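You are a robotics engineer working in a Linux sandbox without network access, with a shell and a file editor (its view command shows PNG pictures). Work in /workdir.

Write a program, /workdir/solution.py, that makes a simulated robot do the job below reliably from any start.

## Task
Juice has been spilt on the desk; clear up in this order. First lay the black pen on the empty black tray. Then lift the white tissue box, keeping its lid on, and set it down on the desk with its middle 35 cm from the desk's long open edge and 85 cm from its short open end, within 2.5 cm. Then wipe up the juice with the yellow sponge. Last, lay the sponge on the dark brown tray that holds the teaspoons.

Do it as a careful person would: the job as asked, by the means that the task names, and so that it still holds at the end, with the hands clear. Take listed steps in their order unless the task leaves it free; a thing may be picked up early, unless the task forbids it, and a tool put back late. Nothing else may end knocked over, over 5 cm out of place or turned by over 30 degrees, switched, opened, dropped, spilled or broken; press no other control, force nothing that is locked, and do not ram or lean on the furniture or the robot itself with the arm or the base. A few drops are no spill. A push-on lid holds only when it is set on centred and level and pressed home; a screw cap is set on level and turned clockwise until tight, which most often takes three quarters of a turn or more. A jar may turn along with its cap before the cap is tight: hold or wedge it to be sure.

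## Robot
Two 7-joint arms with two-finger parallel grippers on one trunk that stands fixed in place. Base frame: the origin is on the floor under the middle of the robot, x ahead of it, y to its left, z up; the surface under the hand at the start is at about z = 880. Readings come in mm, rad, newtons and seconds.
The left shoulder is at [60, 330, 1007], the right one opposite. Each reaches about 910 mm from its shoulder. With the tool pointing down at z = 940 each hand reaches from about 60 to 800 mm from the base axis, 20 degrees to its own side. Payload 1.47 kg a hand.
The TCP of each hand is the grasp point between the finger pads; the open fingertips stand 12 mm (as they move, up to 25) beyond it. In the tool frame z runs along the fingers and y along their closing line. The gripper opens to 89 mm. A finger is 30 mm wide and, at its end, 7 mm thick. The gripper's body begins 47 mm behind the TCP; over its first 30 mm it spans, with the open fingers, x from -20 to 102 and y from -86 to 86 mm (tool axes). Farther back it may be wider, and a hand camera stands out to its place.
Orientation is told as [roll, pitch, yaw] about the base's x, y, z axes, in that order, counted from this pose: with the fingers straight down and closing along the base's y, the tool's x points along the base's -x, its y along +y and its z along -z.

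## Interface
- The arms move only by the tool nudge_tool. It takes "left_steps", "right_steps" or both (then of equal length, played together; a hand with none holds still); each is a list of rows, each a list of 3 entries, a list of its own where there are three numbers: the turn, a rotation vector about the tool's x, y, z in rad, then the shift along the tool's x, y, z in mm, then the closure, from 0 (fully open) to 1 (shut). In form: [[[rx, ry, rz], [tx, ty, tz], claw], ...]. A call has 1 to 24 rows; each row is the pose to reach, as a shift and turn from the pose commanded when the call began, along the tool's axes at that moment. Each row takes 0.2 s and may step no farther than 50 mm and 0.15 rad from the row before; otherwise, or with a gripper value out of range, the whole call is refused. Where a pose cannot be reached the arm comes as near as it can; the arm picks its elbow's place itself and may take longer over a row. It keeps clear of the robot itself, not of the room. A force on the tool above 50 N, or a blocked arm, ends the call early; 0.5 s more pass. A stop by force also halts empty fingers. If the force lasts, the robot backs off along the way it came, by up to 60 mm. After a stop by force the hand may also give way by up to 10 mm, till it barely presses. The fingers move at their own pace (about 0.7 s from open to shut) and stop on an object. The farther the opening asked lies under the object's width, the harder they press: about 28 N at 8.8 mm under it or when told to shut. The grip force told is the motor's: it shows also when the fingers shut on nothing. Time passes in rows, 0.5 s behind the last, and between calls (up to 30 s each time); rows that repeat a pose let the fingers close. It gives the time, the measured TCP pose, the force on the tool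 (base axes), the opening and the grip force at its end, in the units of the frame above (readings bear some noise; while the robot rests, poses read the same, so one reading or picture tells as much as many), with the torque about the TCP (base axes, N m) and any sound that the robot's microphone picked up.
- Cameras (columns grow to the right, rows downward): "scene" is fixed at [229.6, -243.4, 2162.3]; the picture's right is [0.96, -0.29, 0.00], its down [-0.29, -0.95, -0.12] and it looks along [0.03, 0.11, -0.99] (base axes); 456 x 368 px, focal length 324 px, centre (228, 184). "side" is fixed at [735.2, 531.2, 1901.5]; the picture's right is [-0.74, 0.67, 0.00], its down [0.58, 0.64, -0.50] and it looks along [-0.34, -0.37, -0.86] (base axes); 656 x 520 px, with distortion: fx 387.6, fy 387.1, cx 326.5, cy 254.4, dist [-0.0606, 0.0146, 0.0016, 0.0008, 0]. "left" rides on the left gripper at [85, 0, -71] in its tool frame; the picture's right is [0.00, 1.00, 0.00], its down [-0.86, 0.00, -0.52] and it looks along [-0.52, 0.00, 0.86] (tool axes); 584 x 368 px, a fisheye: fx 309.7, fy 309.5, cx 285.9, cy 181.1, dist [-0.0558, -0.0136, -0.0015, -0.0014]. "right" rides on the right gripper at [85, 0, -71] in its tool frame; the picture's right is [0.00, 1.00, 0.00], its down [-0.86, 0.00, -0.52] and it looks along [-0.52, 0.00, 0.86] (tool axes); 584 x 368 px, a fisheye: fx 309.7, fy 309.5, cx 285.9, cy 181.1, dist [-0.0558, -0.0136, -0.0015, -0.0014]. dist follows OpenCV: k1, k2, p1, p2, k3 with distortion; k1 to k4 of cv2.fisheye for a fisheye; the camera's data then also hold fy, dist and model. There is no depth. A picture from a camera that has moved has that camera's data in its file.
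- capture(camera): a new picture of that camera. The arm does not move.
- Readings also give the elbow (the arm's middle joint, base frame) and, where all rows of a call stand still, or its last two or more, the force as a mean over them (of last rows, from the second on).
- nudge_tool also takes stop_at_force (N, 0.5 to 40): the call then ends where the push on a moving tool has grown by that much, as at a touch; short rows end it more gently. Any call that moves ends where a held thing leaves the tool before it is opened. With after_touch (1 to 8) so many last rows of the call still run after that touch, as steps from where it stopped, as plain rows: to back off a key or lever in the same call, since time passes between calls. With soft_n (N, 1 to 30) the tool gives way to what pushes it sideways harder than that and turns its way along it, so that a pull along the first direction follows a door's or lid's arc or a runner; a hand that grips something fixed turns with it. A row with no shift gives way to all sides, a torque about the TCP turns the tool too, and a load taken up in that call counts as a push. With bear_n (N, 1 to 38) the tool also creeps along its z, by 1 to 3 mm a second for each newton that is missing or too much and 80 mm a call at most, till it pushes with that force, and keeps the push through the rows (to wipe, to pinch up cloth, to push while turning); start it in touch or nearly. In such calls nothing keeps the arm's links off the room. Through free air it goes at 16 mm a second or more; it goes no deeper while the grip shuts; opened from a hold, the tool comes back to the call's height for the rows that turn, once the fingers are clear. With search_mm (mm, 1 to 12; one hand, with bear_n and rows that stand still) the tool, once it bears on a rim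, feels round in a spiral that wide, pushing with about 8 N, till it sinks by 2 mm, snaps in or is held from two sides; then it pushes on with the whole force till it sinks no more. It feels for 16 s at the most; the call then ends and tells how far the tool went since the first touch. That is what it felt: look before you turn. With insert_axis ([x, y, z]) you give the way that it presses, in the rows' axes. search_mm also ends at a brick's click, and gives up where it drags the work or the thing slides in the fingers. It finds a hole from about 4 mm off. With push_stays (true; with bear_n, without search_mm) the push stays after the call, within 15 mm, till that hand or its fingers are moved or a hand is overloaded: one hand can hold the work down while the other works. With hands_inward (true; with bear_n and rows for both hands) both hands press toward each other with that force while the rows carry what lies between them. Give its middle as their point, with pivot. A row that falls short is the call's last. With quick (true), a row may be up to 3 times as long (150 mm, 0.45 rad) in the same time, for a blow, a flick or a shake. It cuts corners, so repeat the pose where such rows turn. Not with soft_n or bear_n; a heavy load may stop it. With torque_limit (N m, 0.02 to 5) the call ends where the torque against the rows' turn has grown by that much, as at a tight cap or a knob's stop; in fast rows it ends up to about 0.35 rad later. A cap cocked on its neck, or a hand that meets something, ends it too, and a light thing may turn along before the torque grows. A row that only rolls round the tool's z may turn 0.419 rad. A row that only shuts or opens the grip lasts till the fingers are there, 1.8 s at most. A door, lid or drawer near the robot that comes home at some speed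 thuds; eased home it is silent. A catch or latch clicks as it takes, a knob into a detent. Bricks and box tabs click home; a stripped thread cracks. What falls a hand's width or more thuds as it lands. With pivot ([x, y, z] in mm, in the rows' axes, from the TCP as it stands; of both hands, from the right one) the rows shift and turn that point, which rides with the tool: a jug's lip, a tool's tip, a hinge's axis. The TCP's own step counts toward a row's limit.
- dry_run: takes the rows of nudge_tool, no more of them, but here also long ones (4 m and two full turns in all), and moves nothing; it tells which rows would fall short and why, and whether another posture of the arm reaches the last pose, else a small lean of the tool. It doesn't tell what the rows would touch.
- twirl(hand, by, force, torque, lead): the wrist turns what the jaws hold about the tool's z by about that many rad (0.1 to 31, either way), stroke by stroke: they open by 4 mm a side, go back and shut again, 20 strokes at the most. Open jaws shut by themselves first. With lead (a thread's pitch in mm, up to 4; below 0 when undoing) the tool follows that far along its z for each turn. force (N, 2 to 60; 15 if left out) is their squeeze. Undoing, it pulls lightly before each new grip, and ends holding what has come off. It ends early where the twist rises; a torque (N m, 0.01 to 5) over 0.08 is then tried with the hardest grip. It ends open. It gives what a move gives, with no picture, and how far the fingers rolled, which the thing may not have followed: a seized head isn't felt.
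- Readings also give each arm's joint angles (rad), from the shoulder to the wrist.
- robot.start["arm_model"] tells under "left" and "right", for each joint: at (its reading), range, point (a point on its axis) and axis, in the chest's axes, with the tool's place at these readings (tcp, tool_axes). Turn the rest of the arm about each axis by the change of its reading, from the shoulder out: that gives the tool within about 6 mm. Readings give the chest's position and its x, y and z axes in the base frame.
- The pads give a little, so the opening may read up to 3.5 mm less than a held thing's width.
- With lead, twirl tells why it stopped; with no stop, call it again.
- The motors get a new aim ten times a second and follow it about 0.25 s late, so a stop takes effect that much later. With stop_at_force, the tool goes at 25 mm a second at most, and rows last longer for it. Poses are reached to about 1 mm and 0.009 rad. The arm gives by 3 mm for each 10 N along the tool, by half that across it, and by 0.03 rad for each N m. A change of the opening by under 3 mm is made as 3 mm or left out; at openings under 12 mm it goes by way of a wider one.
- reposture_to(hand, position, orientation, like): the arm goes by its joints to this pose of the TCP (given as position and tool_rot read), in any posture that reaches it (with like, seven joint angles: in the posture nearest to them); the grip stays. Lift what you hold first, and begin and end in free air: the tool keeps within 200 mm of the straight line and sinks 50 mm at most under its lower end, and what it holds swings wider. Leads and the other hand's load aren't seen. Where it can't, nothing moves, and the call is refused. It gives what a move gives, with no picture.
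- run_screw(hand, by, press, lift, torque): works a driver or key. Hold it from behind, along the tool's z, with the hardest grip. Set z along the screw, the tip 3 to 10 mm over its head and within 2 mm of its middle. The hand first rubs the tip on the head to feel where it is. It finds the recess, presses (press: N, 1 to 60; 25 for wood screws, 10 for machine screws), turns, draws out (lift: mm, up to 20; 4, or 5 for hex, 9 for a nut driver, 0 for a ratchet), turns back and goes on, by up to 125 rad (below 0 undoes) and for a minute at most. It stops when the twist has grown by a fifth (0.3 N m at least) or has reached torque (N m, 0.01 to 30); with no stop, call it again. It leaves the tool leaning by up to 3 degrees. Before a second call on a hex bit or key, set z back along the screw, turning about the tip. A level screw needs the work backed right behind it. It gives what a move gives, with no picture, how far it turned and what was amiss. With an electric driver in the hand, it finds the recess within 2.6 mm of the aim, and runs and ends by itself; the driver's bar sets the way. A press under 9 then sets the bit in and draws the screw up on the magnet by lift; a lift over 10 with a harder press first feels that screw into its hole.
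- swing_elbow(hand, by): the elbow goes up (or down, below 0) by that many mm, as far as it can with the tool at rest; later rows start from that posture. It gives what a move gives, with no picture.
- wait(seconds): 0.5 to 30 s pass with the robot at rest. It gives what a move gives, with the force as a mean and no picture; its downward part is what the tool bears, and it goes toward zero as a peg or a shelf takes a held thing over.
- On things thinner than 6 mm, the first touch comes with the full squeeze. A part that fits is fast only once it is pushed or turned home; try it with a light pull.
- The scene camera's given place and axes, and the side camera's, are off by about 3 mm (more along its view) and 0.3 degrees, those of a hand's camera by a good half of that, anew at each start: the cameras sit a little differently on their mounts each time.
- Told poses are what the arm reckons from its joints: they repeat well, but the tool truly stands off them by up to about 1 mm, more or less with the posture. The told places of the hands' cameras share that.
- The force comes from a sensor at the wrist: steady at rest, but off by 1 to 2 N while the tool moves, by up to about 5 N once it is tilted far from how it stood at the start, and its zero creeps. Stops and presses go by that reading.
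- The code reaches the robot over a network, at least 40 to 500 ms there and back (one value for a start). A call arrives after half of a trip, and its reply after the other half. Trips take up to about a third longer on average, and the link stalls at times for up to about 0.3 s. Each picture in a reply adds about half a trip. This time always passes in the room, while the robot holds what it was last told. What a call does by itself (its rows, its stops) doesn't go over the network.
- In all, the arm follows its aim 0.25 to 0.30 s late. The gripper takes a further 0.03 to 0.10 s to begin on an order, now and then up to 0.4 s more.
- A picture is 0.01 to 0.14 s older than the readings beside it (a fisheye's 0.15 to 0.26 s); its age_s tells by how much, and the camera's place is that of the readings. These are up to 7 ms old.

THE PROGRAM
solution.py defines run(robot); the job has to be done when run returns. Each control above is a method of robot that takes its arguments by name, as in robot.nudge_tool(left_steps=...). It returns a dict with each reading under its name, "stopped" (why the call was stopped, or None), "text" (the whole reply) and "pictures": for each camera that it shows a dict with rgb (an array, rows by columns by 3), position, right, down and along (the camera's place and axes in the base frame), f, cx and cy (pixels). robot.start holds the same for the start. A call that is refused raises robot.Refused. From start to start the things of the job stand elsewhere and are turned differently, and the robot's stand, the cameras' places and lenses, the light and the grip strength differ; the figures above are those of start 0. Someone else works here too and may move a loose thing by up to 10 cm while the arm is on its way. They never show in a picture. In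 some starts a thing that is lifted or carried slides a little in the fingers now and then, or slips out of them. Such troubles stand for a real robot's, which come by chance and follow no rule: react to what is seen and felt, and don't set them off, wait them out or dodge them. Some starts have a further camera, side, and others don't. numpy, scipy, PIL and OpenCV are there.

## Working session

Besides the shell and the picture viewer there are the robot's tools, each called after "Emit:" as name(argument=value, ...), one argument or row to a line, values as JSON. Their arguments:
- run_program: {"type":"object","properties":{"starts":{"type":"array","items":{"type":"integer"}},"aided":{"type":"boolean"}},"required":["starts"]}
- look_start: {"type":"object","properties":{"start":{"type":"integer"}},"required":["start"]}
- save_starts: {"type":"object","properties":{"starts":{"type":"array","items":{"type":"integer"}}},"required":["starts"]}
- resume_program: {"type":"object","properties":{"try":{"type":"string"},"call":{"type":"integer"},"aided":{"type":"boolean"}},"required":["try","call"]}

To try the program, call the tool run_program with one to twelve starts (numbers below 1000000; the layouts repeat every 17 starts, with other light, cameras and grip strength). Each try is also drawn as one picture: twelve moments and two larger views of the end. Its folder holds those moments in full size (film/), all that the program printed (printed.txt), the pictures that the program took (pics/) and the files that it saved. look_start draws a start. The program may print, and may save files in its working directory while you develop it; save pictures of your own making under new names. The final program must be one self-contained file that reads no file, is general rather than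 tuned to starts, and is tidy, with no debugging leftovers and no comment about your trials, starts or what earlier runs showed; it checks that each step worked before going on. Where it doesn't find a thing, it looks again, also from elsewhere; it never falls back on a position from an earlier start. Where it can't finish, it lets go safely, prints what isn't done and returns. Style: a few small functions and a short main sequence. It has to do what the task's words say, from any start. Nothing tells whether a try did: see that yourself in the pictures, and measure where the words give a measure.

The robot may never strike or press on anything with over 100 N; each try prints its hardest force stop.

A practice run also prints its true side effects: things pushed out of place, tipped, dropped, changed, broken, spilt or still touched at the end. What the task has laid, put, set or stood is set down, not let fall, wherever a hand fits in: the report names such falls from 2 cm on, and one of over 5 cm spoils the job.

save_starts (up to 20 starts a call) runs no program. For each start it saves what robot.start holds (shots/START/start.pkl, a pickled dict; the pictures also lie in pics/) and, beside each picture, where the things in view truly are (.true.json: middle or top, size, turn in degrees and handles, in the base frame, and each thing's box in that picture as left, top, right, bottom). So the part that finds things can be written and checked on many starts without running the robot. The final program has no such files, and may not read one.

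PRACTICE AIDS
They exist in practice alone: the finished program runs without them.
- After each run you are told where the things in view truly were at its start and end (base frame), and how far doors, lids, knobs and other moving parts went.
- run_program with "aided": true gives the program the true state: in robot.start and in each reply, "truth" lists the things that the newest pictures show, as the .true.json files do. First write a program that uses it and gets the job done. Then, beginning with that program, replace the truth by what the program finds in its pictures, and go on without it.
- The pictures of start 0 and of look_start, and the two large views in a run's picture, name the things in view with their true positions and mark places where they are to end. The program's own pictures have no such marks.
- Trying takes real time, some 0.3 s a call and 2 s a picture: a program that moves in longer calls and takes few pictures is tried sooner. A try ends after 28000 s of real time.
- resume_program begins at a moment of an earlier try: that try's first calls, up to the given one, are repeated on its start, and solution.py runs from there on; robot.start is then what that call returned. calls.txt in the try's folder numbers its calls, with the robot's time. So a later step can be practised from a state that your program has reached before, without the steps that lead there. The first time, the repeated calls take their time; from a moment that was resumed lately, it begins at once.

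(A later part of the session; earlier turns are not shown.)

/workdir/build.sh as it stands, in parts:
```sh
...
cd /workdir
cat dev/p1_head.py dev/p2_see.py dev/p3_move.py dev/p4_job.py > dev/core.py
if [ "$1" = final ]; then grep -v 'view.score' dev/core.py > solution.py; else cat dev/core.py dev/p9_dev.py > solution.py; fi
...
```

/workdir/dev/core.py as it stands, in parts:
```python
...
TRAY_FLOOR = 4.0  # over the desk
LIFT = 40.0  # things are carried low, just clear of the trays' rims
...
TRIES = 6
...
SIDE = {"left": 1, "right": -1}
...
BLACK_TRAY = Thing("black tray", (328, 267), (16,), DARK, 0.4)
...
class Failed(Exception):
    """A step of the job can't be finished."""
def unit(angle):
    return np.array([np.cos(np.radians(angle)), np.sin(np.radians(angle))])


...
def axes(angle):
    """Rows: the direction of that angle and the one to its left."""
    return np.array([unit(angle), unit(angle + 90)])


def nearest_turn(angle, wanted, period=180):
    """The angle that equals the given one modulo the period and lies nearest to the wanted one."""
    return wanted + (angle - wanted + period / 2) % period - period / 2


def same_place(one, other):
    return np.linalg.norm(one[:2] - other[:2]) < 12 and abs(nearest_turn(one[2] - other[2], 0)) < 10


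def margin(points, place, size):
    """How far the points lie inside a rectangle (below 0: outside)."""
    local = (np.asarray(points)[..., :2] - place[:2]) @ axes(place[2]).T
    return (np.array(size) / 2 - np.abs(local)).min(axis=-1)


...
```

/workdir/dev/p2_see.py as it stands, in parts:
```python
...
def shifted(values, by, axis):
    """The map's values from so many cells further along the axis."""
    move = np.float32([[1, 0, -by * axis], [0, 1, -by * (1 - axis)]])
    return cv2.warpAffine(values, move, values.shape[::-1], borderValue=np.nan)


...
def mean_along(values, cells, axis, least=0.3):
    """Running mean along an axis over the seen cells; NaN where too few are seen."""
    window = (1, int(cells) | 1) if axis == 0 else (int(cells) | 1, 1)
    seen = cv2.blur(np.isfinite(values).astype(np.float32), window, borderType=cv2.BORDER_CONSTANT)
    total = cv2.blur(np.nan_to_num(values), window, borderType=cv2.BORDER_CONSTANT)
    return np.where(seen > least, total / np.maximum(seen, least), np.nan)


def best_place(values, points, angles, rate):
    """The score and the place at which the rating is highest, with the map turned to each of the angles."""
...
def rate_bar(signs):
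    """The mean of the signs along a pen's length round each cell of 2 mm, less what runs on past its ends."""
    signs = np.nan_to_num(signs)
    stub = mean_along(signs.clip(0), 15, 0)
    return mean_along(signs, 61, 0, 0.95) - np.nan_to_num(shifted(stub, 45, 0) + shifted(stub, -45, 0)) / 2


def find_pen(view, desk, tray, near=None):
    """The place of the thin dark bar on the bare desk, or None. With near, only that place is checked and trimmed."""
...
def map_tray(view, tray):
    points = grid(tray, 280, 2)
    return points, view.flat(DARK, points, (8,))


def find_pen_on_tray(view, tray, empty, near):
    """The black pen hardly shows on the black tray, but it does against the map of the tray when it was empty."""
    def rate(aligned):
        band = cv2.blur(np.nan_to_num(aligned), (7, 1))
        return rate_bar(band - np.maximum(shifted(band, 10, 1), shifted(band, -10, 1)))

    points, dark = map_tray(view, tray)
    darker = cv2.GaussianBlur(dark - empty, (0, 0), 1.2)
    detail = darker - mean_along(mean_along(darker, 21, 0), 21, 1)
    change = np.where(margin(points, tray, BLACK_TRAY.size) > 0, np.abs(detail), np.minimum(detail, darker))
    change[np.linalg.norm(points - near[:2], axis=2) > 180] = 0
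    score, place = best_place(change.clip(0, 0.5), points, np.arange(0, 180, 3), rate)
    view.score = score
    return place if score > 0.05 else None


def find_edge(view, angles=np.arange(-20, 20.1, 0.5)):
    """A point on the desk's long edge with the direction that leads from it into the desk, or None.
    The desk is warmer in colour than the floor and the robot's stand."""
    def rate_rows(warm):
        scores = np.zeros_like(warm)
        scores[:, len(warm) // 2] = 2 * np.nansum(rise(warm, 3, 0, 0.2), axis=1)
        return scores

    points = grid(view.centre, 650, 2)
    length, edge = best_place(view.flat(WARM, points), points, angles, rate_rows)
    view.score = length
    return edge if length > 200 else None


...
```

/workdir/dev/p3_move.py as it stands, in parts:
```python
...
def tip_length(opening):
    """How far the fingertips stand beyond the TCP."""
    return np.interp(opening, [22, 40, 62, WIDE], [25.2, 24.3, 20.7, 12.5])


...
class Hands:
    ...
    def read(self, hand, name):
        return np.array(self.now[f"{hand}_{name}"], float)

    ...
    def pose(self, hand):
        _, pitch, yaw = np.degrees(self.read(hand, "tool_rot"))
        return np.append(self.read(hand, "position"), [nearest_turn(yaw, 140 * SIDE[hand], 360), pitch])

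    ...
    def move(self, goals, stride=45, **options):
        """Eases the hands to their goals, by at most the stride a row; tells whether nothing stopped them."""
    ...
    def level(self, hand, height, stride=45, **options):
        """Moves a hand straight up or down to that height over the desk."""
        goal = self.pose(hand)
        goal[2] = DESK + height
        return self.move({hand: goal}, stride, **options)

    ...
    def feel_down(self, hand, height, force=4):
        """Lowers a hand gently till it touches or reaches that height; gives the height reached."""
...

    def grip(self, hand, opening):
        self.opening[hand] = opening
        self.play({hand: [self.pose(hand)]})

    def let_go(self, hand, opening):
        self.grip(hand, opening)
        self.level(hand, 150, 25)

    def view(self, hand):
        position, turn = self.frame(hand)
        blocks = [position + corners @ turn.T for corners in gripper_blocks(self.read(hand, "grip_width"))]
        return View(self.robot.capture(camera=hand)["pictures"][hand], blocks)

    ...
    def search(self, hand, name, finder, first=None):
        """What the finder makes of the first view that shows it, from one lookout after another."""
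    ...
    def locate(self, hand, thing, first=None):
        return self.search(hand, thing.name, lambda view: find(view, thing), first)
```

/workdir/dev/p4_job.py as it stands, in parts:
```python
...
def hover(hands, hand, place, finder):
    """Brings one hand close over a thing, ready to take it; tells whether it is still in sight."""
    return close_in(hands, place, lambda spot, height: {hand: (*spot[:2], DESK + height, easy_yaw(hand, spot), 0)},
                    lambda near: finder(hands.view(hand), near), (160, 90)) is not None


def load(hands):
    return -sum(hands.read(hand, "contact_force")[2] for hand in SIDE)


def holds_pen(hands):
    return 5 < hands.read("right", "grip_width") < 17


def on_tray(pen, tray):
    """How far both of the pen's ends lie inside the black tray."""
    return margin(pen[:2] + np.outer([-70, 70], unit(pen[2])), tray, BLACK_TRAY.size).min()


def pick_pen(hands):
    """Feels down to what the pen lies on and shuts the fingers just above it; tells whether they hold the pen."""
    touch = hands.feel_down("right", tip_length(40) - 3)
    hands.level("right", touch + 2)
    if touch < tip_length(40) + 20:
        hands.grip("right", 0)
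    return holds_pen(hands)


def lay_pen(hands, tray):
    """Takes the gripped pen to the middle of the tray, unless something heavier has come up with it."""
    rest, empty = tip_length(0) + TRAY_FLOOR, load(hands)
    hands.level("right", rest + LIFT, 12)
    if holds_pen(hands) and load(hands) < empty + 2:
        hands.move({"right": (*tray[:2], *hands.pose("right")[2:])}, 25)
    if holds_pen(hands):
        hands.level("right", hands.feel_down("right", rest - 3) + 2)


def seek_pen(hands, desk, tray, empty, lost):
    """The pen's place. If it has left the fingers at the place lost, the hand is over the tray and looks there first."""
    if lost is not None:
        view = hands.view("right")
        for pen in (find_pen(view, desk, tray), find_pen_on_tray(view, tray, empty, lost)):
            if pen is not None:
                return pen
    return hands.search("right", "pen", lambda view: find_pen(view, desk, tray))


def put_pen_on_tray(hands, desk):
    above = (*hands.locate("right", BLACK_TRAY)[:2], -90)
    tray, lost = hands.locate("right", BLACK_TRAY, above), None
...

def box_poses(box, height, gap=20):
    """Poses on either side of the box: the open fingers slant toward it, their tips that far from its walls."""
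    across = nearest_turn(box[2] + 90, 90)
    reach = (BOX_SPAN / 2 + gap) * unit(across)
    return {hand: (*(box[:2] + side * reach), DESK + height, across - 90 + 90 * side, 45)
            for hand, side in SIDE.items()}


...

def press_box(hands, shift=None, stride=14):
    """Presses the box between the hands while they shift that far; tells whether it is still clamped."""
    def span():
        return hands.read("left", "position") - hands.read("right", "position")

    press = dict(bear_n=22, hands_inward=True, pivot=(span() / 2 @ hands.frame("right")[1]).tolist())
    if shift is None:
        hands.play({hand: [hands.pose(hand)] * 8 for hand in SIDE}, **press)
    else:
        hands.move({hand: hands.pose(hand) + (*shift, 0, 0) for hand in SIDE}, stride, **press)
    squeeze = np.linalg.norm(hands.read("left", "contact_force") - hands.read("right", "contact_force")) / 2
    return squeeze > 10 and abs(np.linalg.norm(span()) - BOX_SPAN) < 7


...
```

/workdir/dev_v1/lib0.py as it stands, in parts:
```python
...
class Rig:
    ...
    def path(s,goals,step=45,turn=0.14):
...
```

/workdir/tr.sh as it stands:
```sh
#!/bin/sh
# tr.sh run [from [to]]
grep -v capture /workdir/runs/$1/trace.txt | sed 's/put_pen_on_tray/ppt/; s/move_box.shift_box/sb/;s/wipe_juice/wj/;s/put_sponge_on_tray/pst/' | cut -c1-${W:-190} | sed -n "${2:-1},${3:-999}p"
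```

Emit:
run_program(
  starts=[35,36,37,38,40,42,44,46],
  aided=true,
)

```text
start 35: the program ran to its end; ended at 84 s after 46 calls; force stops 0; side effects: none; picture: runs/013_start35/film.png
truly, at the start (base frame, mm): pen middle [351.0, -161.0, 885.0], turned 83.0 degrees; black tray top [466.0, -502.0, 884.0], turned 27.0 degrees; tissue box middle [410.0, 0.0, 907.0], turned 180.0 degrees; desk top top [591.0, -78.0, 880.0], turned 180.0 degrees; sponge middle [400.0, 300.0, 895.0]; brown tray top [715.0, 240.0, 884.0], turned 180.0 degrees; tissue box lid middle [410.0, 0.0, 935.0], turned 180.0 degrees; tissue middle [410.0, 0.0, 930.0], its own corners [[505.0, 46.0, 930.0], [315.0, 46.0, 930.0], [315.0, -46.0, 930.0], [505.0, -46.0, 930.0]], 100% lying open
truly, at the end (base frame, mm): pen middle [433.0, -399.0, 895.0], turned 53.0 degrees; black tray top [444.0, -496.0, 884.0], turned 18.0 degrees; tissue box middle [410.0, 0.0, 907.0], turned 180.0 degrees; desk top top [591.0, -78.0, 880.0], turned 180.0 degrees; sponge middle [400.0, 300.0, 895.0]; brown tray top [715.0, 240.0, 884.0], turned 180.0 degrees; kettle lid middle [681.0, 564.0, 1095.0], turned to -0.0 degrees (shut 0.0, open 82.0); serving tray middle [444.0, -496.0, 889.0], turned 18.0 degrees; kettle switch middle [584.0, 512.0, 918.0], turned to 0.0 degrees (shut 0.0, open 14.0); tissue box lid middle [410.0, 0.0, 935.0], turned 180.0 degrees; tissue middle [410.0, 0.0, 930.0], its own corners [[505.0, 46.0, 930.0], [315.0, 46.0, 930.0], [315.0, -46.0, 930.0], [505.0, -46.0, 930.0]], 100% lying open
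truly, parts that move: kettle lid turns from 0 (shut) to 82 (open) degrees: -0 at the start, -0 to -0 on the way, -0 at the end; kettle switch turns from 0 (shut) to 14 (open) degrees: 0 at the start, 0 to 0 on the way, 0 at the end; dryer mains switch turns from -7 (shut) to 7 (open) degrees: -7 at the start, -7 to -7 on the way, -7 at the end
Stopped: test ends. Not done: tissue box to its place, wiping up the juice, sponge onto the brown tray.

start 36: the program ran to its end; ended at 99 s after 46 calls; force stops 0; side effects: none; picture: runs/013_start36/film.png
truly, at the start (base frame, mm): pen middle [284.0, -106.0, 885.0], turned -87.0 degrees; black tray top [352.0, -527.0, 884.0], turned 45.0 degrees; tissue box middle [360.0, 50.0, 907.0], turned 180.0 degrees; desk top top [541.0, -28.0, 880.0], turned 180.0 degrees; sponge middle [350.0, 350.0, 895.0]; brown tray top [665.0, 290.0, 884.0], turned 180.0 degrees; tissue box lid middle [360.0, 50.0, 935.0], turned 180.0 degrees; tissue middle [360.0, 50.0, 930.0], its own corners [[455.0, 96.0, 930.0], [265.0, 96.0, 930.0], [265.0, 4.0, 930.0], [455.0, 4.0, 930.0]], 100% lying open; teaspoon middle [653.0, 290.0, 891.0], turned -90.0 degrees
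truly, at the end (base frame, mm): pen middle [347.0, -529.0, 888.0], turned -102.0 degrees; black tray top [352.0, -527.0, 884.0], turned 45.0 degrees; tissue box middle [360.0, 50.0, 907.0], turned 180.0 degrees; desk top top [541.0, -28.0, 880.0], turned 180.0 degrees; sponge middle [350.0, 350.0, 895.0]; brown tray top [665.0, 290.0, 884.0], turned 180.0 degrees; kettle lid middle [631.0, 614.0, 1095.0], turned to -0.0 degrees (shut 0.0, open 82.0); lid middle [750.0, -370.0, 1090.0], turned 180.0 degrees; tissue box lid middle [360.0, 50.0, 935.0], turned 180.0 degrees; serving tray middle [352.0, -527.0, 889.0], turned 45.0 degrees; kettle switch middle [534.0, 562.0, 918.0], turned to 0.0 degrees (shut 0.0, open 14.0); tissue middle [360.0, 50.0, 930.0], its own corners [[455.0, 96.0, 930.0], [265.0, 96.0, 930.0], [265.0, 4.0, 930.0], [455.0, 4.0, 930.0]], 100% lying open
truly, parts that move: kettle lid turns from 0 (shut) to 82 (open) degrees: -0 at the start, -0 to -0 on the way, -0 at the end; kettle switch turns from 0 (shut) to 14 (open) degrees: 0 at the start, 0 to 0 on the way, 0 at the end; socket switch turns from -7 (shut) to 7 (open) degrees: -7 at the start, -7 to -7 on the way, -7 at the end
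Stopped: test ends. Not done: tissue box to its place, wiping up the juice, sponge onto the brown tray.

start 37: the program ran to its end; ended at 97 s after 45 calls; force stops 0; side effects: none; picture: runs/013_start37/film.png
truly, at the start (base frame, mm): pen middle [249.0, -174.0, 885.0], turned 74.0 degrees; black tray top [421.0, -539.0, 884.0], turned 7.0 degrees; tissue box middle [360.0, 0.0, 907.0], turned 180.0 degrees; desk top top [541.0, -78.0, 880.0], turned 180.0 degrees; sponge middle [350.0, 300.0, 895.0]; brown tray top [665.0, 240.0, 884.0], turned 180.0 degrees; tissue box lid middle [360.0, 0.0, 935.0], turned 180.0 degrees; tissue middle [360.0, 0.0, 930.0], its own corners [[455.0, 46.0, 930.0], [265.0, 46.0, 930.0], [265.0, -46.0, 930.0], [455.0, -46.0, 930.0]], 100% lying open; teaspoon middle [653.0, 240.0, 891.0], turned -90.0 degrees; tea tray middle [665.0, 240.0, 889.0], turned 180.0 degrees; teaspoon middle [685.0, 240.0, 891.0], turned -90.0 degrees; coaster middle [710.0, 15.0, 883.0], turned -165.0 degrees
truly, at the end (base frame, mm): pen middle [418.0, -529.0, 888.0], turned 73.0 degrees; black tray top [421.0, -539.0, 884.0], turned 7.0 degrees; tissue box middle [360.0, 0.0, 907.0], turned 180.0 degrees; desk top top [541.0, -78.0, 880.0], turned 180.0 degrees; sponge middle [350.0, 300.0, 895.0]; brown tray top [665.0, 240.0, 884.0], turned 180.0 degrees; kettle lid middle [631.0, 564.0, 1095.0], turned to -0.0 degrees (shut 0.0, open 82.0); kettle switch middle [534.0, 512.0, 918.0], turned to 0.0 degrees (shut 0.0, open 14.0); lid middle [750.0, -420.0, 1090.0], turned 180.0 degrees; tissue box lid middle [360.0, 0.0, 935.0], turned 180.0 degrees; tissue middle [360.0, 0.0, 930.0], its own corners [[455.0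, 46.0, 930.0], [265.0, 46.0, 930.0], [265.0, -46.0, 930.0], [455.0, -46.0, 930.0]], 100% lying open; kettle middle [630.0, 536.0, 994.0], turned -90.0 degrees; serving tray middle [421.0, -539.0, 889.0], turned 7.0 degrees
truly, parts that move: kettle lid turns from 0 (shut) to 82 (open) degrees: -0 at the start, -0 to -0 on the way, -0 at the end; kettle switch turns from 0 (shut) to 14 (open) degrees: 0 at the start, 0 to 0 on the way, 0 at the end; dryer mains switch turns from -7 (shut) to 7 (open) degrees: -7 at the start, -7 to -7 on the way, -7 at the end; socket switch turns from -7 (shut) to 7 (open) degrees: -7 at the start, -7 to -7 on the way, -7 at the end
Stopped: test ends. Not done: tissue box to its place, wiping up the juice, sponge onto the brown tray.

start 38: the program ran to its end; ended at 105 s after 51 calls; force stops 0; side effects: none; picture: runs/013_start38/film.png
truly, at the start (base frame, mm): pen middle [295.0, -227.0, 885.0], turned 165.0 degrees; black tray top [313.0, -567.0, 884.0], turned -174.0 degrees; tissue box middle [360.0, 0.0, 907.0], turned 180.0 degrees; desk top top [541.0, -78.0, 880.0], turned 180.0 degrees; sponge middle [350.0, 300.0, 895.0]; brown tray top [665.0, 240.0, 884.0], turned 180.0 degrees; tissue box lid middle [360.0, 0.0, 935.0], turned 180.0 degrees; tissue middle [360.0, 0.0, 930.0], its own corners [[455.0, 46.0, 930.0], [265.0, 46.0, 930.0], [265.0, -46.0, 930.0], [455.0, -46.0, 930.0]], 100% lying open; teaspoon middle [653.0, 240.0, 891.0], turned -90.0 degrees; tea tray middle [665.0, 240.0, 889.0], turned 180.0 degrees; teaspoon middle [685.0, 240.0, 891.0], turned -90.0 degrees
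truly, at the end (base frame, mm): pen middle [307.0, -566.0, 888.0], turned -158.0 degrees; black tray top [313.0, -567.0, 884.0], turned -174.0 degrees; tissue box middle [360.0, 0.0, 907.0], turned 180.0 degrees; desk top top [541.0, -78.0, 880.0], turned 180.0 degrees; sponge middle [350.0, 300.0, 895.0]; brown tray top [665.0, 240.0, 884.0], turned 180.0 degrees; kettle lid middle [631.0, 564.0, 1095.0], turned to -0.0 degrees (shut 0.0, open 82.0); kettle switch middle [534.0, 512.0, 918.0], turned to 0.0 degrees (shut 0.0, open 14.0); lid middle [750.0, -420.0, 1090.0], turned 180.0 degrees; tissue box lid middle [360.0, 0.0, 935.0], turned 180.0 degrees; kettle middle [630.0, 536.0, 994.0], turned -90.0 degrees; tissue middle [360.0, 0.0, 930.0], its own corners [[455.0, 46.0, 930.0], [265.0, 46.0, 930.0], [265.0, -46.0, 930.0], [455.0, -46.0, 930.0]], 100% lying open
truly, parts that move: kettle lid turns from 0 (shut) to 82 (open) degrees: -0 at the start, -0 to -0 on the way, -0 at the end; kettle switch turns from 0 (shut) to 14 (open) degrees: 0 at the start, 0 to 0 on the way, 0 at the end; socket switch turns from -7 (shut) to 7 (open) degrees: -7 at the start, -7 to -7 on the way, -7 at the end
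Stopped: test ends. Not done: tissue box to its place, wiping up the juice, sponge onto the brown tray.

start 40: the program ran to its end; ended at 116 s after 62 calls; force stops 0; side effects: none; picture: runs/013_start40/film.png
truly, at the start (base frame, mm): pen middle [290.0, -226.0, 885.0], turned 48.0 degrees; black tray top [482.0, -641.0, 884.0], turned -168.0 degrees; tissue box middle [410.0, -50.0, 907.0], turned 180.0 degrees; desk top top [591.0, -128.0, 880.0], turned 180.0 degrees; sponge middle [400.0, 250.0, 895.0]; brown tray top [715.0, 190.0, 884.0], turned 180.0 degrees; tissue box lid middle [410.0, -50.0, 935.0], turned 180.0 degrees; tissue middle [410.0, -50.0, 930.0], its own corners [[505.0, -4.0, 930.0], [315.0, -4.0, 930.0], [315.0, -96.0, 930.0], [505.0, -96.0, 930.0]], 100% lying open; serving tray middle [482.0, -641.0, 889.0], turned -168.0 degrees; top drawer middle [444.0, -166.0, 702.0], slid to 0.0 (shut 0.0, open 370.0)
truly, at the end (base frame, mm): pen middle [487.0, -637.0, 889.0], turned 45.0 degrees; black tray top [482.0, -641.0, 884.0], turned -168.0 degrees; tissue box middle [410.0, -50.0, 907.0], turned 180.0 degrees; desk top top [591.0, -128.0, 880.0], turned 180.0 degrees; sponge middle [400.0, 250.0, 895.0]; brown tray top [715.0, 190.0, 884.0], turned 180.0 degrees; kettle lid middle [681.0, 514.0, 1095.0], turned to -0.0 degrees (shut 0.0, open 82.0); tissue box lid middle [410.0, -50.0, 935.0], turned 180.0 degrees; tissue middle [410.0, -50.0, 930.0], its own corners [[505.0, -4.0, 930.0], [315.0, -4.0, 930.0], [315.0, -96.0, 930.0], [505.0, -96.0, 930.0]], 100% lying open; kettle switch middle [584.0, 462.0, 918.0], turned to 0.0 degrees (shut 0.0, open 14.0); kettle middle [680.0, 486.0, 994.0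], turned -90.0 degrees
truly, parts that move: top drawer slides from 0 (shut) to 370 (open) mm: 0 at the start, 0 to 0 on the way, 0 at the end; kettle lid turns from 0 (shut) to 82 (open) degrees: -0 at the start, -0 to -0 on the way, -0 at the end; kettle switch turns from 0 (shut) to 14 (open) degrees: 0 at the start, 0 to 0 on the way, 0 at the end; dryer mains switch turns from -7 (shut) to 7 (open) degrees: -7 at the start, -7 to -7 on the way, -7 at the end; socket switch turns from -7 (shut) to 7 (open) degrees: -7 at the start, -7 to -7 on the way, -7 at the end
Stopped: test ends. Not done: tissue box to its place, wiping up the juice, sponge onto the brown tray.

start 42: the program ran to its end; ended at 84 s after 47 calls; force stops 1, the hardest at 68 N; side effects: tray was pushed out of place; picture: runs/013_start42/film.png
truly, at the start (base frame, mm): pen middle [253.0, -133.0, 885.0], turned 142.0 degrees; black tray top [299.0, -368.0, 884.0], turned 92.0 degrees; tissue box middle [360.0, 0.0, 907.0], turned 180.0 degrees; desk top top [541.0, -78.0, 880.0], turned 180.0 degrees; sponge middle [350.0, 300.0, 895.0]; brown tray top [665.0, 240.0, 884.0], turned 180.0 degrees; tissue box lid middle [360.0, 0.0, 935.0], turned 180.0 degrees; tissue middle [360.0, 0.0, 930.0], its own corners [[455.0, 46.0, 930.0], [265.0, 46.0, 930.0], [265.0, -46.0, 930.0], [455.0, -46.0, 930.0]], 100% lying open; teaspoon middle [653.0, 240.0, 891.0], turned -90.0 degrees; tea tray middle [665.0, 240.0, 889.0], turned 180.0 degrees; serving tray middle [299.0, -368.0, 889.0], turned 92.0 degrees; teaspoon middle [685.0, 240.0, 891.0], turned -90.0 degrees
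truly, at the end (base frame, mm): pen middle [295.0, -140.0, 884.0], turned 158.0 degrees; black tray top [249.0, -422.0, 884.0], turned 85.0 degrees; tissue box middle [360.0, 0.0, 907.0], turned 180.0 degrees; desk top top [541.0, -78.0, 880.0], turned 180.0 degrees; sponge middle [350.0, 300.0, 895.0]; brown tray top [665.0, 240.0, 884.0], turned 180.0 degrees; kettle lid middle [631.0, 564.0, 1095.0], turned to -0.0 degrees (shut 0.0, open 82.0); serving tray middle [249.0, -422.0, 889.0], turned 85.0 degrees; kettle switch middle [534.0, 512.0, 918.0], turned to 0.0 degrees (shut 0.0, open 14.0); lid middle [750.0, -420.0, 1090.0], turned 180.0 degrees; tissue box lid middle [360.0, 0.0, 935.0], turned 180.0 degrees; kettle middle [630.0, 536.0, 994.0], turned -90.0 degrees; tissue middle [360.0, 0.0, 930.0], its own corners [[455.0, 46.0, 930.0], [265.0, 46.0, 930.0], [265.0, -46.0, 930.0], [455.0, -46.0, 930.0]], 100% lying open
truly, parts that move: kettle lid turns from 0 (shut) to 82 (open) degrees: -0 at the start, -0 to -0 on the way, -0 at the end; kettle switch turns from 0 (shut) to 14 (open) degrees: 0 at the start, 0 to 0 on the way, 0 at the end
Stopped: test ends. Not done: tissue box to its place, wiping up the juice, sponge onto the brown tray.

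start 44: the program ran to its end; ended at 60 s after 31 calls; force stops 0; side effects: none; picture: runs/013_start44/film.png
truly, at the start (base frame, mm): pen middle [349.0, -252.0, 885.0], turned 1.0 degrees; black tray top [420.0, -510.0, 884.0], turned 61.0 degrees; tissue box middle [410.0, -50.0, 907.0], turned 180.0 degrees; desk top top [591.0, -128.0, 880.0], turned 180.0 degrees; sponge middle [400.0, 250.0, 895.0]; brown tray top [715.0, 190.0, 884.0], turned 180.0 degrees; tissue box lid middle [410.0, -50.0, 935.0], turned 180.0 degrees; tissue middle [410.0, -50.0, 930.0], its own corners [[505.0, -4.0, 930.0], [315.0, -4.0, 930.0], [315.0, -96.0, 930.0], [505.0, -96.0, 930.0]], 100% lying open; teaspoon middle [703.0, 190.0, 891.0], turned -90.0 degrees; serving tray middle [420.0, -510.0, 889.0], turned 61.0 degrees; tea tray middle [715.0, 190.0, 889.0], turned 180.0 degrees; teaspoon middle [735.0, 190.0, 891.0], turned -90.0 degrees
truly, at the end (base frame, mm): pen middle [358.0, -295.0, 884.0], turned -1.0 degrees; black tray top [420.0, -510.0, 884.0], turned 61.0 degrees; tissue box middle [410.0, -50.0, 907.0], turned 180.0 degrees; desk top top [591.0, -128.0, 880.0], turned 180.0 degrees; sponge middle [400.0, 250.0, 895.0]; brown tray top [715.0, 190.0, 884.0], turned 180.0 degrees; kettle lid middle [681.0, 514.0, 1095.0], turned to -0.0 degrees (shut 0.0, open 82.0); tissue box lid middle [410.0, -50.0, 935.0], turned 180.0 degrees; tissue middle [410.0, -50.0, 930.0], its own corners [[505.0, -4.0, 930.0], [315.0, -4.0, 930.0], [315.0, -96.0, 930.0], [505.0, -96.0, 930.0]], 100% lying open; kettle switch middle [584.0, 462.0, 918.0], turned to 0.0 degrees (shut 0.0, open 14.0); serving tray middle [420.0, -510.0, 889.0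], turned 61.0 degrees; kettle middle [680.0, 486.0, 994.0], turned -90.0 degrees
truly, parts that move: kettle lid turns from 0 (shut) to 82 (open) degrees: -0 at the start, -0 to -0 on the way, -0 at the end; kettle switch turns from 0 (shut) to 14 (open) degrees: 0 at the start, 0 to 0 on the way, 0 at the end
Stopped: test ends. Not done: tissue box to its place, wiping up the juice, sponge onto the brown tray.

start 46: the program ran to its end; ended at 86 s after 46 calls; force stops 0; side effects: none; picture: runs/013_start46/film.png
truly, at the start (base frame, mm): pen middle [317.0, -234.0, 885.0], turned 68.0 degrees; black tray top [489.0, -466.0, 884.0], turned 175.0 degrees; tissue box middle [410.0, -50.0, 907.0], turned 180.0 degrees; desk top top [591.0, -128.0, 880.0], turned 180.0 degrees; sponge middle [400.0, 250.0, 895.0]; brown tray top [715.0, 190.0, 884.0], turned 180.0 degrees; tissue box lid middle [410.0, -50.0, 935.0], turned 180.0 degrees; tissue middle [410.0, -50.0, 930.0], its own corners [[505.0, -4.0, 930.0], [315.0, -4.0, 930.0], [315.0, -96.0, 930.0], [505.0, -96.0, 930.0]], 100% lying open; serving tray middle [489.0, -466.0, 889.0], turned 175.0 degrees; teaspoon middle [703.0, 190.0, 891.0], turned -90.0 degrees; tea tray middle [715.0, 190.0, 889.0], turned 180.0 degrees
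truly, at the end (base frame, mm): pen middle [459.0, -396.0, 892.0], turned 52.0 degrees; black tray top [489.0, -466.0, 884.0], turned 175.0 degrees; tissue box middle [410.0, -50.0, 907.0], turned 180.0 degrees; desk top top [591.0, -128.0, 880.0], turned 180.0 degrees; sponge middle [400.0, 250.0, 895.0]; brown tray top [715.0, 190.0, 884.0], turned 180.0 degrees; kettle lid middle [681.0, 514.0, 1095.0], turned to -0.0 degrees (shut 0.0, open 82.0); tissue box lid middle [410.0, -50.0, 935.0], turned 180.0 degrees; tissue middle [410.0, -50.0, 930.0], its own corners [[505.0, -4.0, 930.0], [315.0, -4.0, 930.0], [315.0, -96.0, 930.0], [505.0, -96.0, 930.0]], 100% lying open; kettle switch middle [584.0, 462.0, 918.0], turned to 0.0 degrees (shut 0.0, open 14.0); serving tray middle [489.0, -466.0, 889.0], turned 175.0 degrees; kettle middle [680.0, 486.0, 994.0], turned -90.0 degrees
truly, parts that move: kettle lid turns from 0 (shut) to 82 (open) degrees: -0 at the start, -0 to -0 on the way, -0 at the end; kettle switch turns from 0 (shut) to 14 (open) degrees: 0 at the start, 0 to 0 on the way, 0 at the end; dryer mains switch turns from -7 (shut) to 7 (open) degrees: -7 at the start, -7 to -7 on the way, -7 at the end
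Stopped: test ends. Not done: tissue box to its place, wiping up the juice, sponge onto the brown tray.
```

```bash
cd /workdir && for s in 35 42 44 46; do echo == $s; W=175 ./tr.sh 013_start$s | sed -n '/DROP/,$p' | grep -v -E 'let_go|stand_clear'; done
```

```text
== 35
       DROP at depth 20 [ 429. -391.]
27 t46.1 ppt/go_high R [464.1, -499.3, 1245.6] -90,15 F[-0.3, 0.1, 0.1] w88.7/0.1 e1280 
       find [463.9, -499.2, 26.0] score 0.992 black tray true [466.0, -502.0, 884.0] 27.0
       find_pen None score 0.076  true [436.0, -399.0, 897.0] 76.0
       find_pen_on_tray [498.0, -345.2, 18.0] score 0.156 fallen true [436.0, -399.0, 897.0] 76.0
30 t51.9 ppt R [497.7, -343.8, 1040.0] -162,0 F[0.0, -0.1, 0.0] w40.0/0.2 e1304 
       find_pen None score 0.0 near true [436.0, -399.0, 897.0] 76.0
32 t57.4 ppt/pick_pen/feel_down R [498.3, -344.4, 961.0] -162,0 F[0.0, -0.1, 0.0] w40.0/0.1 e1303 
33 t61.3 ppt/pick_pen/feel_down R [498.3, -343.7, 907.6] -162,0 F[-0.1, 0.3, 0.6] w40.0/0.1 e1301 stopped in row 17 (right hand): touch
34 t62.5 ppt/pick_pen/feel_down R [498.7, -343.9, 907.6] -162,0 F[0.1, 0.1, 0.5] w40.0/0.0 e1301 stopped in row 2 (right hand): touch
35 t63.3 ppt/pick_pen R [497.6, -343.6, 909.2] -162,0 F[-0.1, -0.4, -0.2] w40.0/0.1 e1301 
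36 t64.5 ppt/pick_pen/grip R [498.1, -343.8, 910.5] -162,0 F[-1.5, -0.5, 2.4] w12.8/28.0 e1302 
37 t66.1 ppt/lay_pen/lay_pen R [498.0, -343.6, 948.4] -162,0 F[-0.1, -0.5, -1.1] w11.2/28.1 e1303 
38 t69.1 lay_pen/lay_pen/feel_down R [498.9, -343.9, 912.2] -162,0 F[-0.3, 0.3, 0.2] w12.1/28.0 e1302 stopped in row 12 (right hand): touch
39 t70.2 lay_pen/lay_pen/feel_down R [498.8, -344.0, 912.2] -162,0 F[-0.3, 0.2, 0.1] w12.1/28.2 e1302 stopped in row 2 (right hand): touch
40 t71.2 ppt/lay_pen/lay_pen R [498.1, -343.7, 913.6] -162,0 F[0.2, 0.1, -0.8] w12.1/28.7 e1302 
43 t77.9 ppt/go_high R [464.1, -499.4, 1244.1] -90,15 F[0.2, 0.2, -0.3] w88.7/0.0 e1280 
       find [444.5, -492.0, 18.0] score 0.988 black tray true [444.0, -496.0, 884.0] 18.0
       find_pen None score 0.036  true [433.0, -399.0, 895.0] 53.0
       find_pen_on_tray [385.1, -382.0, 21.0] score 0.268 fallen true [433.0, -399.0, 895.0] 53.0
== 42
       DROP at depth 8 [ 271. -214.]
27 t45.5 ppt/go_high R [296.8, -371.8, 1244.6] -90,15 F[0.3, -0.2, -0.6] w88.8/0.0 e1273 
       find [300.9, -368.5, 93.0] score 0.975 black tray true [299.0, -368.0, 884.0] 92.0
       find_pen None score 0.02  true [295.0, -140.0, 884.0] 158.0
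       find_pen_on_tray [420.9, -260.5, 90.0] score 0.13 fallen true [295.0, -140.0, 884.0] 158.0
30 t50.4 ppt R [421.9, -259.6, 1040.1] -90,0 F[-0.2, -0.5, -0.4] w39.7/0.0 e1297 
       find_pen None score 0.002 near true [295.0, -140.0, 884.0] 158.0
32 t56.1 ppt/pick_pen/feel_down R [421.6, -261.0, 960.6] -90,0 F[-0.1, -0.1, -0.4] w39.7/0.1 e1300 
33 t60.0 ppt/pick_pen/feel_down R [422.6, -259.7, 907.7] -90,0 F[-0.4, -0.5, 0.9] w39.7/0.2 e1303 stopped in row 17 (right hand): touch
34 t61.2 ppt/pick_pen/feel_down R [422.8, -259.6, 907.9] -90,0 F[0.3, -0.5, 0.8] w39.7/0.0 e1303 stopped in row 2 (right hand): touch
35 t62.1 ppt/pick_pen R [421.7, -260.4, 909.7] -90,0 F[-0.2, 0.1, 0.2] w39.7/0.1 e1303 
36 t62.9 ppt/pick_pen/grip R [421.9, -260.3, 910.0] -90,0 F[0.4, -0.4, 0.8] w12.8/27.5 e1303 
37 t64.6 ppt/lay_pen/lay_pen R [421.6, -259.5, 948.6] -90,0 F[-0.5, -0.7, -1.0] w11.2/27.9 e1301 
38 t67.4 ppt/lay_pen/lay_pen R [370.7, -331.0, 974.2] -93,1 F[5.3, 1.7, 1.8] w12.0/27.4 e1268 stopped in row 8 (right hand): the force on the tool passed its limit at 68 N (th
39 t69.1 lay_pen/lay_pen/feel_down R [373.1, -329.3, 971.1] -94,1 F[4.0, 2.1, 1.1] w9.9/28.3 e1282 stopped in row 5 (right hand): touch
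40 t70.7 lay_pen/lay_pen/feel_down R [373.0, -329.0, 971.4] -93,1 F[4.4, 2.2, 0.9] w9.9/27.9 e1282 stopped in row 5 (right hand): touch
41 t71.6 ppt/lay_pen/lay_pen R [372.1, -329.5, 973.3] -93,1 F[4.9, 1.6, 0.7] w9.9/27.9 e1281 
44 t77.1 ppt/go_high R [296.3, -370.3, 1244.9] -90,15 F[0.0, -0.3, -0.5] w88.8/0.0 e1273 
       find [248.9, -420.3, 86.0] score 0.993 black tray true [249.0, -422.0, 884.0] 85.0
       find_pen None score 0.015  true [295.0, -140.0, 884.0] 158.0
       find_pen_on_tray [373.0, -341.7, 93.0] score 0.28 fallen true [295.0, -140.0, 884.0] 158.0
== 44
       DROP at depth -35 [ 350. -286.]
28 t53.4 ppt/go_high R [418.6, -511.1, 1245.9] -90,15 F[0.5, 0.9, -0.3] w88.4/0.1 e1295 
       find [418.4, -510.5, 61.0] score 0.989 black tray true [420.0, -510.0, 884.0] 61.0
       find_pen None score 0.022  true [358.0, -295.0, 884.0] -1.0
       find_pen_on_tray [446.9, -349.2, 150.0] score 0.077 fallen true [358.0, -295.0, 884.0] -1.0
== 46
       DROP at depth 50 [ 462. -376.]
43 t79.7 ppt/go_high R [490.0, -468.4, 1245.0] -90,15 F[0.4, -0.1, 0.1] w88.8/0.1 e1277 
       find [487.3, -461.8, 175.0] score 0.996 black tray true [489.0, -466.0, 884.0] 175.0
       find_pen None score 0.035  true [459.0, -396.0, 892.0] 52.0
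       find_pen_on_tray [565.5, -345.8, 177.0] score 0.135 fallen true [459.0, -396.0, 892.0] 52.0
```

```bash
cd /workdir && cat > dev/c17.py <<'EOF'
import sys,pickle,cv2,numpy as np
sys.path.insert(0,'dev'); import core; from core import *; from c2 import mk
bp=core.best_place; keep={}
def spy(maps,points,angles,rate):
    keep['m']=maps; return bp(maps,points,angles,rate)
core.best_place=spy
ims=[]
for r in sys.argv[1:]:
    log=pickle.load(open(f'runs/{r}/log.pkl','rb'))
    e=[e for e in log if any(f[0]=='pen_on_tray' for f in e.get('finds',[]))][0]; f=[f for f in e['finds'] if f[0]=='pen_on_tray'][0]
    e0=[e for e in log if e['cam']=='right' and 'put_pen' in e['who'] and not e.get('finds')][0]
    v=mk(e); p=find_pen_on_tray(v,*f[1]); print(r,e0['n'],e['n'],e0['pic']['position'],e['pic']['position'],f[1][0],[x['finds'][0][3] for x in log if x['n']==e0['n']-1],e0['pic']['age_s'])
    im=[np.clip(x['pic']['rgb'][:,100:484,::-1]*1.4,0,255).astype(np.uint8) for x in (e0,e)]
    g=cv2.cvtColor((np.nan_to_num(keep['m'])*500).clip(0,255).astype(np.uint8),cv2.COLOR_GRAY2BGR); g[np.isnan(keep['m'])]=(90,40,0)
    ims.append(np.hstack(im+[cv2.resize(g,(368,368))]))
cv2.imwrite('pics/c17.png',np.vstack(ims))
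EOF
python3 dev/c17.py 013_start35 013_start42 013_start44 013_start46
```

```text
013_start35 10 29 [ 462.2 -434.6 1335.4] [ 464.5 -434.9 1335. ] [ 463.912995 -499.23389    26.      ] [array([ 466.45071756, -499.53976506,   27.        ])] 0.199
013_start42 10 29 [ 297.7 -305.3 1335.3] [ 296.9 -307.9 1335.1] [ 300.87536921 -368.45010187   93.        ] [array([ 299.89168884, -368.48756511,   93.        ])] 0.216
013_start44 10 30 [ 419.3 -447.6 1334.8] [ 417.4 -446.7 1335.2] [ 418.432955 -510.54155    61.      ] [array([ 418.70445, -510.42572,   61.     ])] 0.216
013_start46 10 45 [ 488.7 -403.8 1334. ] [ 490.5 -404.5 1334.1] [ 487.28413193 -461.81946013  175.        ] [array([ 488.47388383, -463.26992186,  175.        ])] 0.196
```

View /workdir/pics/c17.png

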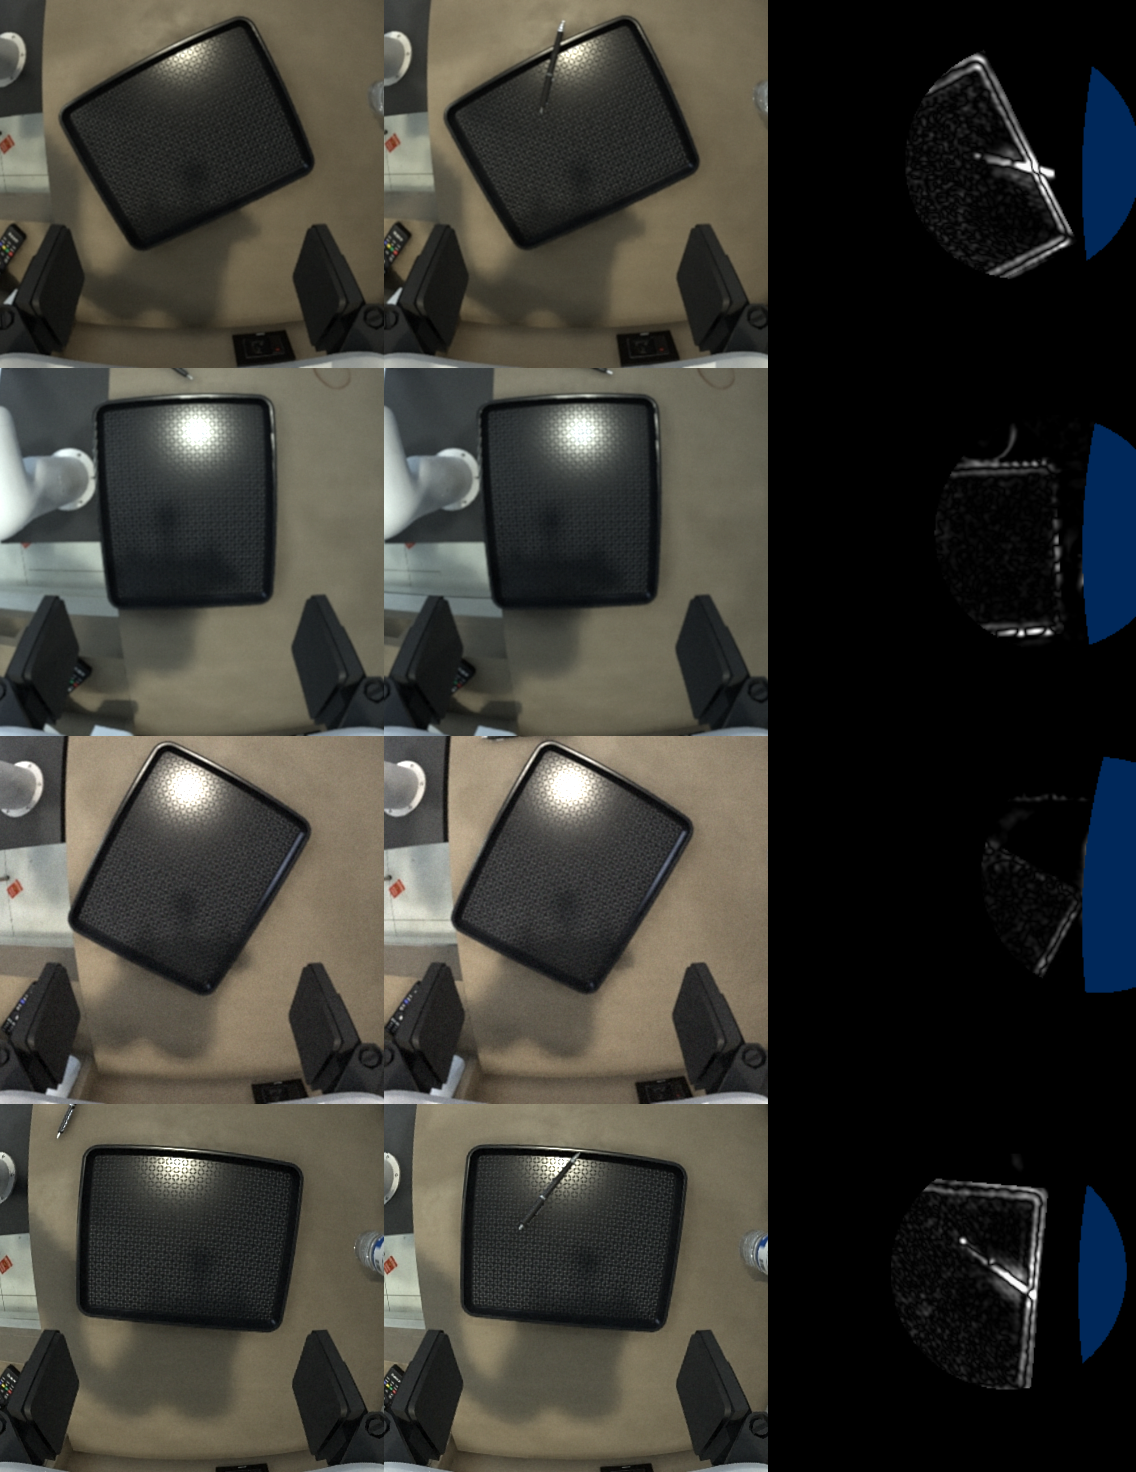

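```bash
cd /workdir && python3 - <<'EOF'
p='dev/p2_see.py'; s=open(p).read()
old=s[s.index('def find_pen_on_tray'):s.index('def find_edge')]
new='''def find_pen_on_tray(view, tray, empty):
    """The black pen hardly shows on the black tray, but it does against the map of the tray when it was empty.
    The rim is left out, since the least shift between the maps draws a line there."""
    def rate(aligned):
        band = mean_along(aligned, 7, 1)
        beside = np.fmax(shifted(band, 10, 1), shifted(band, -10, 1))
        return rate_bar(band - beside)

    points, dark = map_tray(view, tray)
    inside = margin(points, tray, BLACK_TRAY.size)
    darker = cv2.GaussianBlur(dark - empty, (0, 0), 1.2)
    darker[(np.abs(inside - 8) < 14) | (inside < -90)] = np.nan
    detail = darker - mean_along(mean_along(darker, 21, 0), 21, 1)
    change = np.where(inside > 0, np.abs(detail), np.minimum(detail, darker)).clip(0, 0.4)
    score, place = best_place(change, points, np.arange(0, 180, 3), rate)
    view.score = score
    return place if score > 0.05 and margin(place, tray, BLACK_TRAY.size) > -30 else None


'''
s=s.replace(old,new); open(p,'w').write(s)

p='dev/p3_move.py'; s=open(p).read()
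s=s.replace('''    def grip(self, hand, opening):''','''    def weigh(self, hand):
        self.now = self.robot.wait(seconds=0.5)
        return -self.read(hand, "contact_force")[2]

    def grip(self, hand, opening):''')
open(p,'w').write(s)

p='dev/p4_job.py'; s=open(p).read()
old=s[s.index('def load(hands)'):s.index('def box_poses')]
new='''def holds_pen(hands):
    return 5 < hands.read("right", "grip_width") < 17


def on_tray(pen, tray):
    """How far both of the pen's ends lie inside the black tray."""
    return margin(pen[:2] + np.outer([-70, 70], unit(pen[2])), tray, BLACK_TRAY.size).min()


def seek_pen(hands, desk, tray, fallen):
    """The pen's place on the desk; if none shows there, the place on the tray where it seems to have fallen."""
    def finder(view):
        pen = find_pen(view, desk, tray)
        return fallen if pen is None else pen

    return hands.search("right", "pen", finder)


def pick_pen(hands):
    """Feels down to what the pen lies on and shuts the fingers just above it; tells whether they hold the pen."""
    touch = hands.feel_down("right", tip_length(40) - 3)
    hands.level("right", touch + 2)
    if touch < tip_length(40) + 20:
        hands.grip("right", 0)
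    return holds_pen(hands)


def lay_pen(hands, tray, unloaded):
    """Takes the gripped pen to the middle of the tray, unless something heavier has come up with it."""
    rest = tip_length(0) + TRAY_FLOOR
    hands.level("right", rest + LIFT, 12)
    if hands.weigh("right") < unloaded + 0.6 and holds_pen(hands):
        hands.move({"right": (*tray[:2], *hands.pose("right")[2:])}, 25)
    if holds_pen(hands):
        hands.level("right", hands.feel_down("right", rest - 3) + 2)


def put_pen_on_tray(hands, desk):
    above = (*hands.locate("right", BLACK_TRAY)[:2] + (0, 40), -90)
    tray, fallen, lifted = hands.locate("right", BLACK_TRAY, above), None, False
    _, empty = map_tray(hands.view("right"), tray)
    for attempt in range(TRIES):
        pen = seek_pen(hands, desk, tray, fallen)
        if on_tray(pen, tray) > 12:
            return
        hands.opening["right"] = 40
        in_sight = hover(hands, "right", pen, lambda view, near: find_pen(view, desk, tray, near))
        unloaded = hands.weigh("right")
        if (in_sight or attempt > 0) and pick_pen(hands):
            lay_pen(hands, tray, unloaded)
            lifted = True
        laid, pen = holds_pen(hands), hands.pose("right")[[0, 1, 3]]
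        hands.let_go("right", 35)
        tray = hands.locate("right", BLACK_TRAY, above)
        fallen = find_pen_on_tray(hands.view("right"), tray, empty) if lifted else None
        if laid and on_tray(pen, tray) > 30:
            return
    raise Failed("the pen couldn't be brought to the tray")


'''
s=s.replace(old,new)
s=s.replace('def press_box(','''def load(hands):
    return -sum(hands.read(hand, "contact_force")[2] for hand in SIDE)


def press_box(''',1)
open(p,'w').write(s)
EOF
./build.sh; cat > dev/c17.py <<'EOF'
import sys,pickle,cv2,numpy as np,glob
sys.path.insert(0,'dev'); import core; from core import *; from c2 import mk
bp=core.best_place; keep={}
def spy(maps,points,angles,rate):
    keep['m']=maps; keep['r']=bp(maps,points,angles,rate); return keep['r']
core.best_place=spy
ims=[]
for d in sorted(sum([glob.glob(f'runs/{a}*') for a in sys.argv[1:]],[])):
    log=pickle.load(open(d+'/log.pkl','rb'))
    e0=[e for e in log if e['cam']=='right' and 'put_pen' in e['who'] and not e.get('finds')][0]
    t0=[x['finds'][0][3] for x in log if x['n']==e0['n']-1][0]; empty=map_tray(mk(e0),t0)[1]
    for e in log:
        if e['n']<=e0['n'] or e['cam']!='right' or not e.get('finds') or e['finds'][0][0]!='black tray': continue
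        tray=e['finds'][0][3]
        if not same_place(tray,t0): continue
        v=mk(e); p=find_pen_on_tray(v,tray,empty); s,q=keep['r']
        T=[t for t in e['truth'] if t['name']=='pen']; pen=np.append(T[0]['centre'][:2],T[0]['yaw']) if T else None
        err=None if pen is None else np.append((q[:2]-pen[:2])@axes(pen[2]).T,nearest_turn(q[2]-pen[2],0)).round().astype(int).tolist()
        print(d[6:],e['n'],'%.3f'%s,p is not None,err,'true on_tray',None if pen is None else round(on_tray(pen,tray)),'est',round(on_tray(q,tray)))
        g=cv2.cvtColor((np.nan_to_num(keep['m'])*600).clip(0,255).astype(np.uint8),cv2.COLOR_GRAY2BGR); g[np.isnan(keep['m'])]=(90,40,0)
        for c in q[:2]+np.outer([-75,75],unit(q[2])): cv2.circle(g,tuple((((c-tray[:2])/2+140).astype(int))[::-1]),3,(0,0,255))
        cv2.putText(g,'%s:%d %.3f'%(d[14:],e['n'],s),(2,12),0,0.45,(0,255,255)); ims.append(cv2.resize(g,(240,240),interpolation=cv2.INTER_AREA))
ims=ims[:20]
while len(ims)%5: ims.append(ims[0]*0)
cv2.imwrite('pics/c17.png',np.vstack([np.hstack(ims[i:i+5]) for i in range(0,len(ims),5)]))
EOF
python3 dev/c17.py 013
```

```text
13_start35 28 0.105 True [-4, 3, -1] true on_tray -22 est -21
13_start36 28 0.170 False [43, -2, 0] true on_tray -104 est -83
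13_start36 45 0.053 True [5, -3, -3] true on_tray 96 est 96
13_start37 28 0.081 True [-25, 1, 0] true on_tray -13 est 9
13_start37 44 0.084 True [13, -1, 5] true on_tray 61 est 48
13_start38 29 0.085 False [-7, 15, -20] true on_tray -99 est -70
13_start38 50 0.116 True [1, 1, -1] true on_tray 89 est 89
13_start40 24 0.107 False [-259, -92, 38] true on_tray -298 est -94
13_start40 42 0.263 False [-5, -3, 1] true on_tray -84 est -80
13_start40 61 0.097 True [83, 76, -33] true on_tray 94 est 24
13_start42 28 0.024 False [-85, -6, 25] true on_tray -94 est -34
13_start44 29 0.011 False [113, -337, 52] true on_tray -86 est 10
13_start46 24 0.048 False [-81, 31, -44] true on_tray -157 est -72
13_start46 44 0.117 True [-9, 4, 2] true on_tray 12 est 16
```

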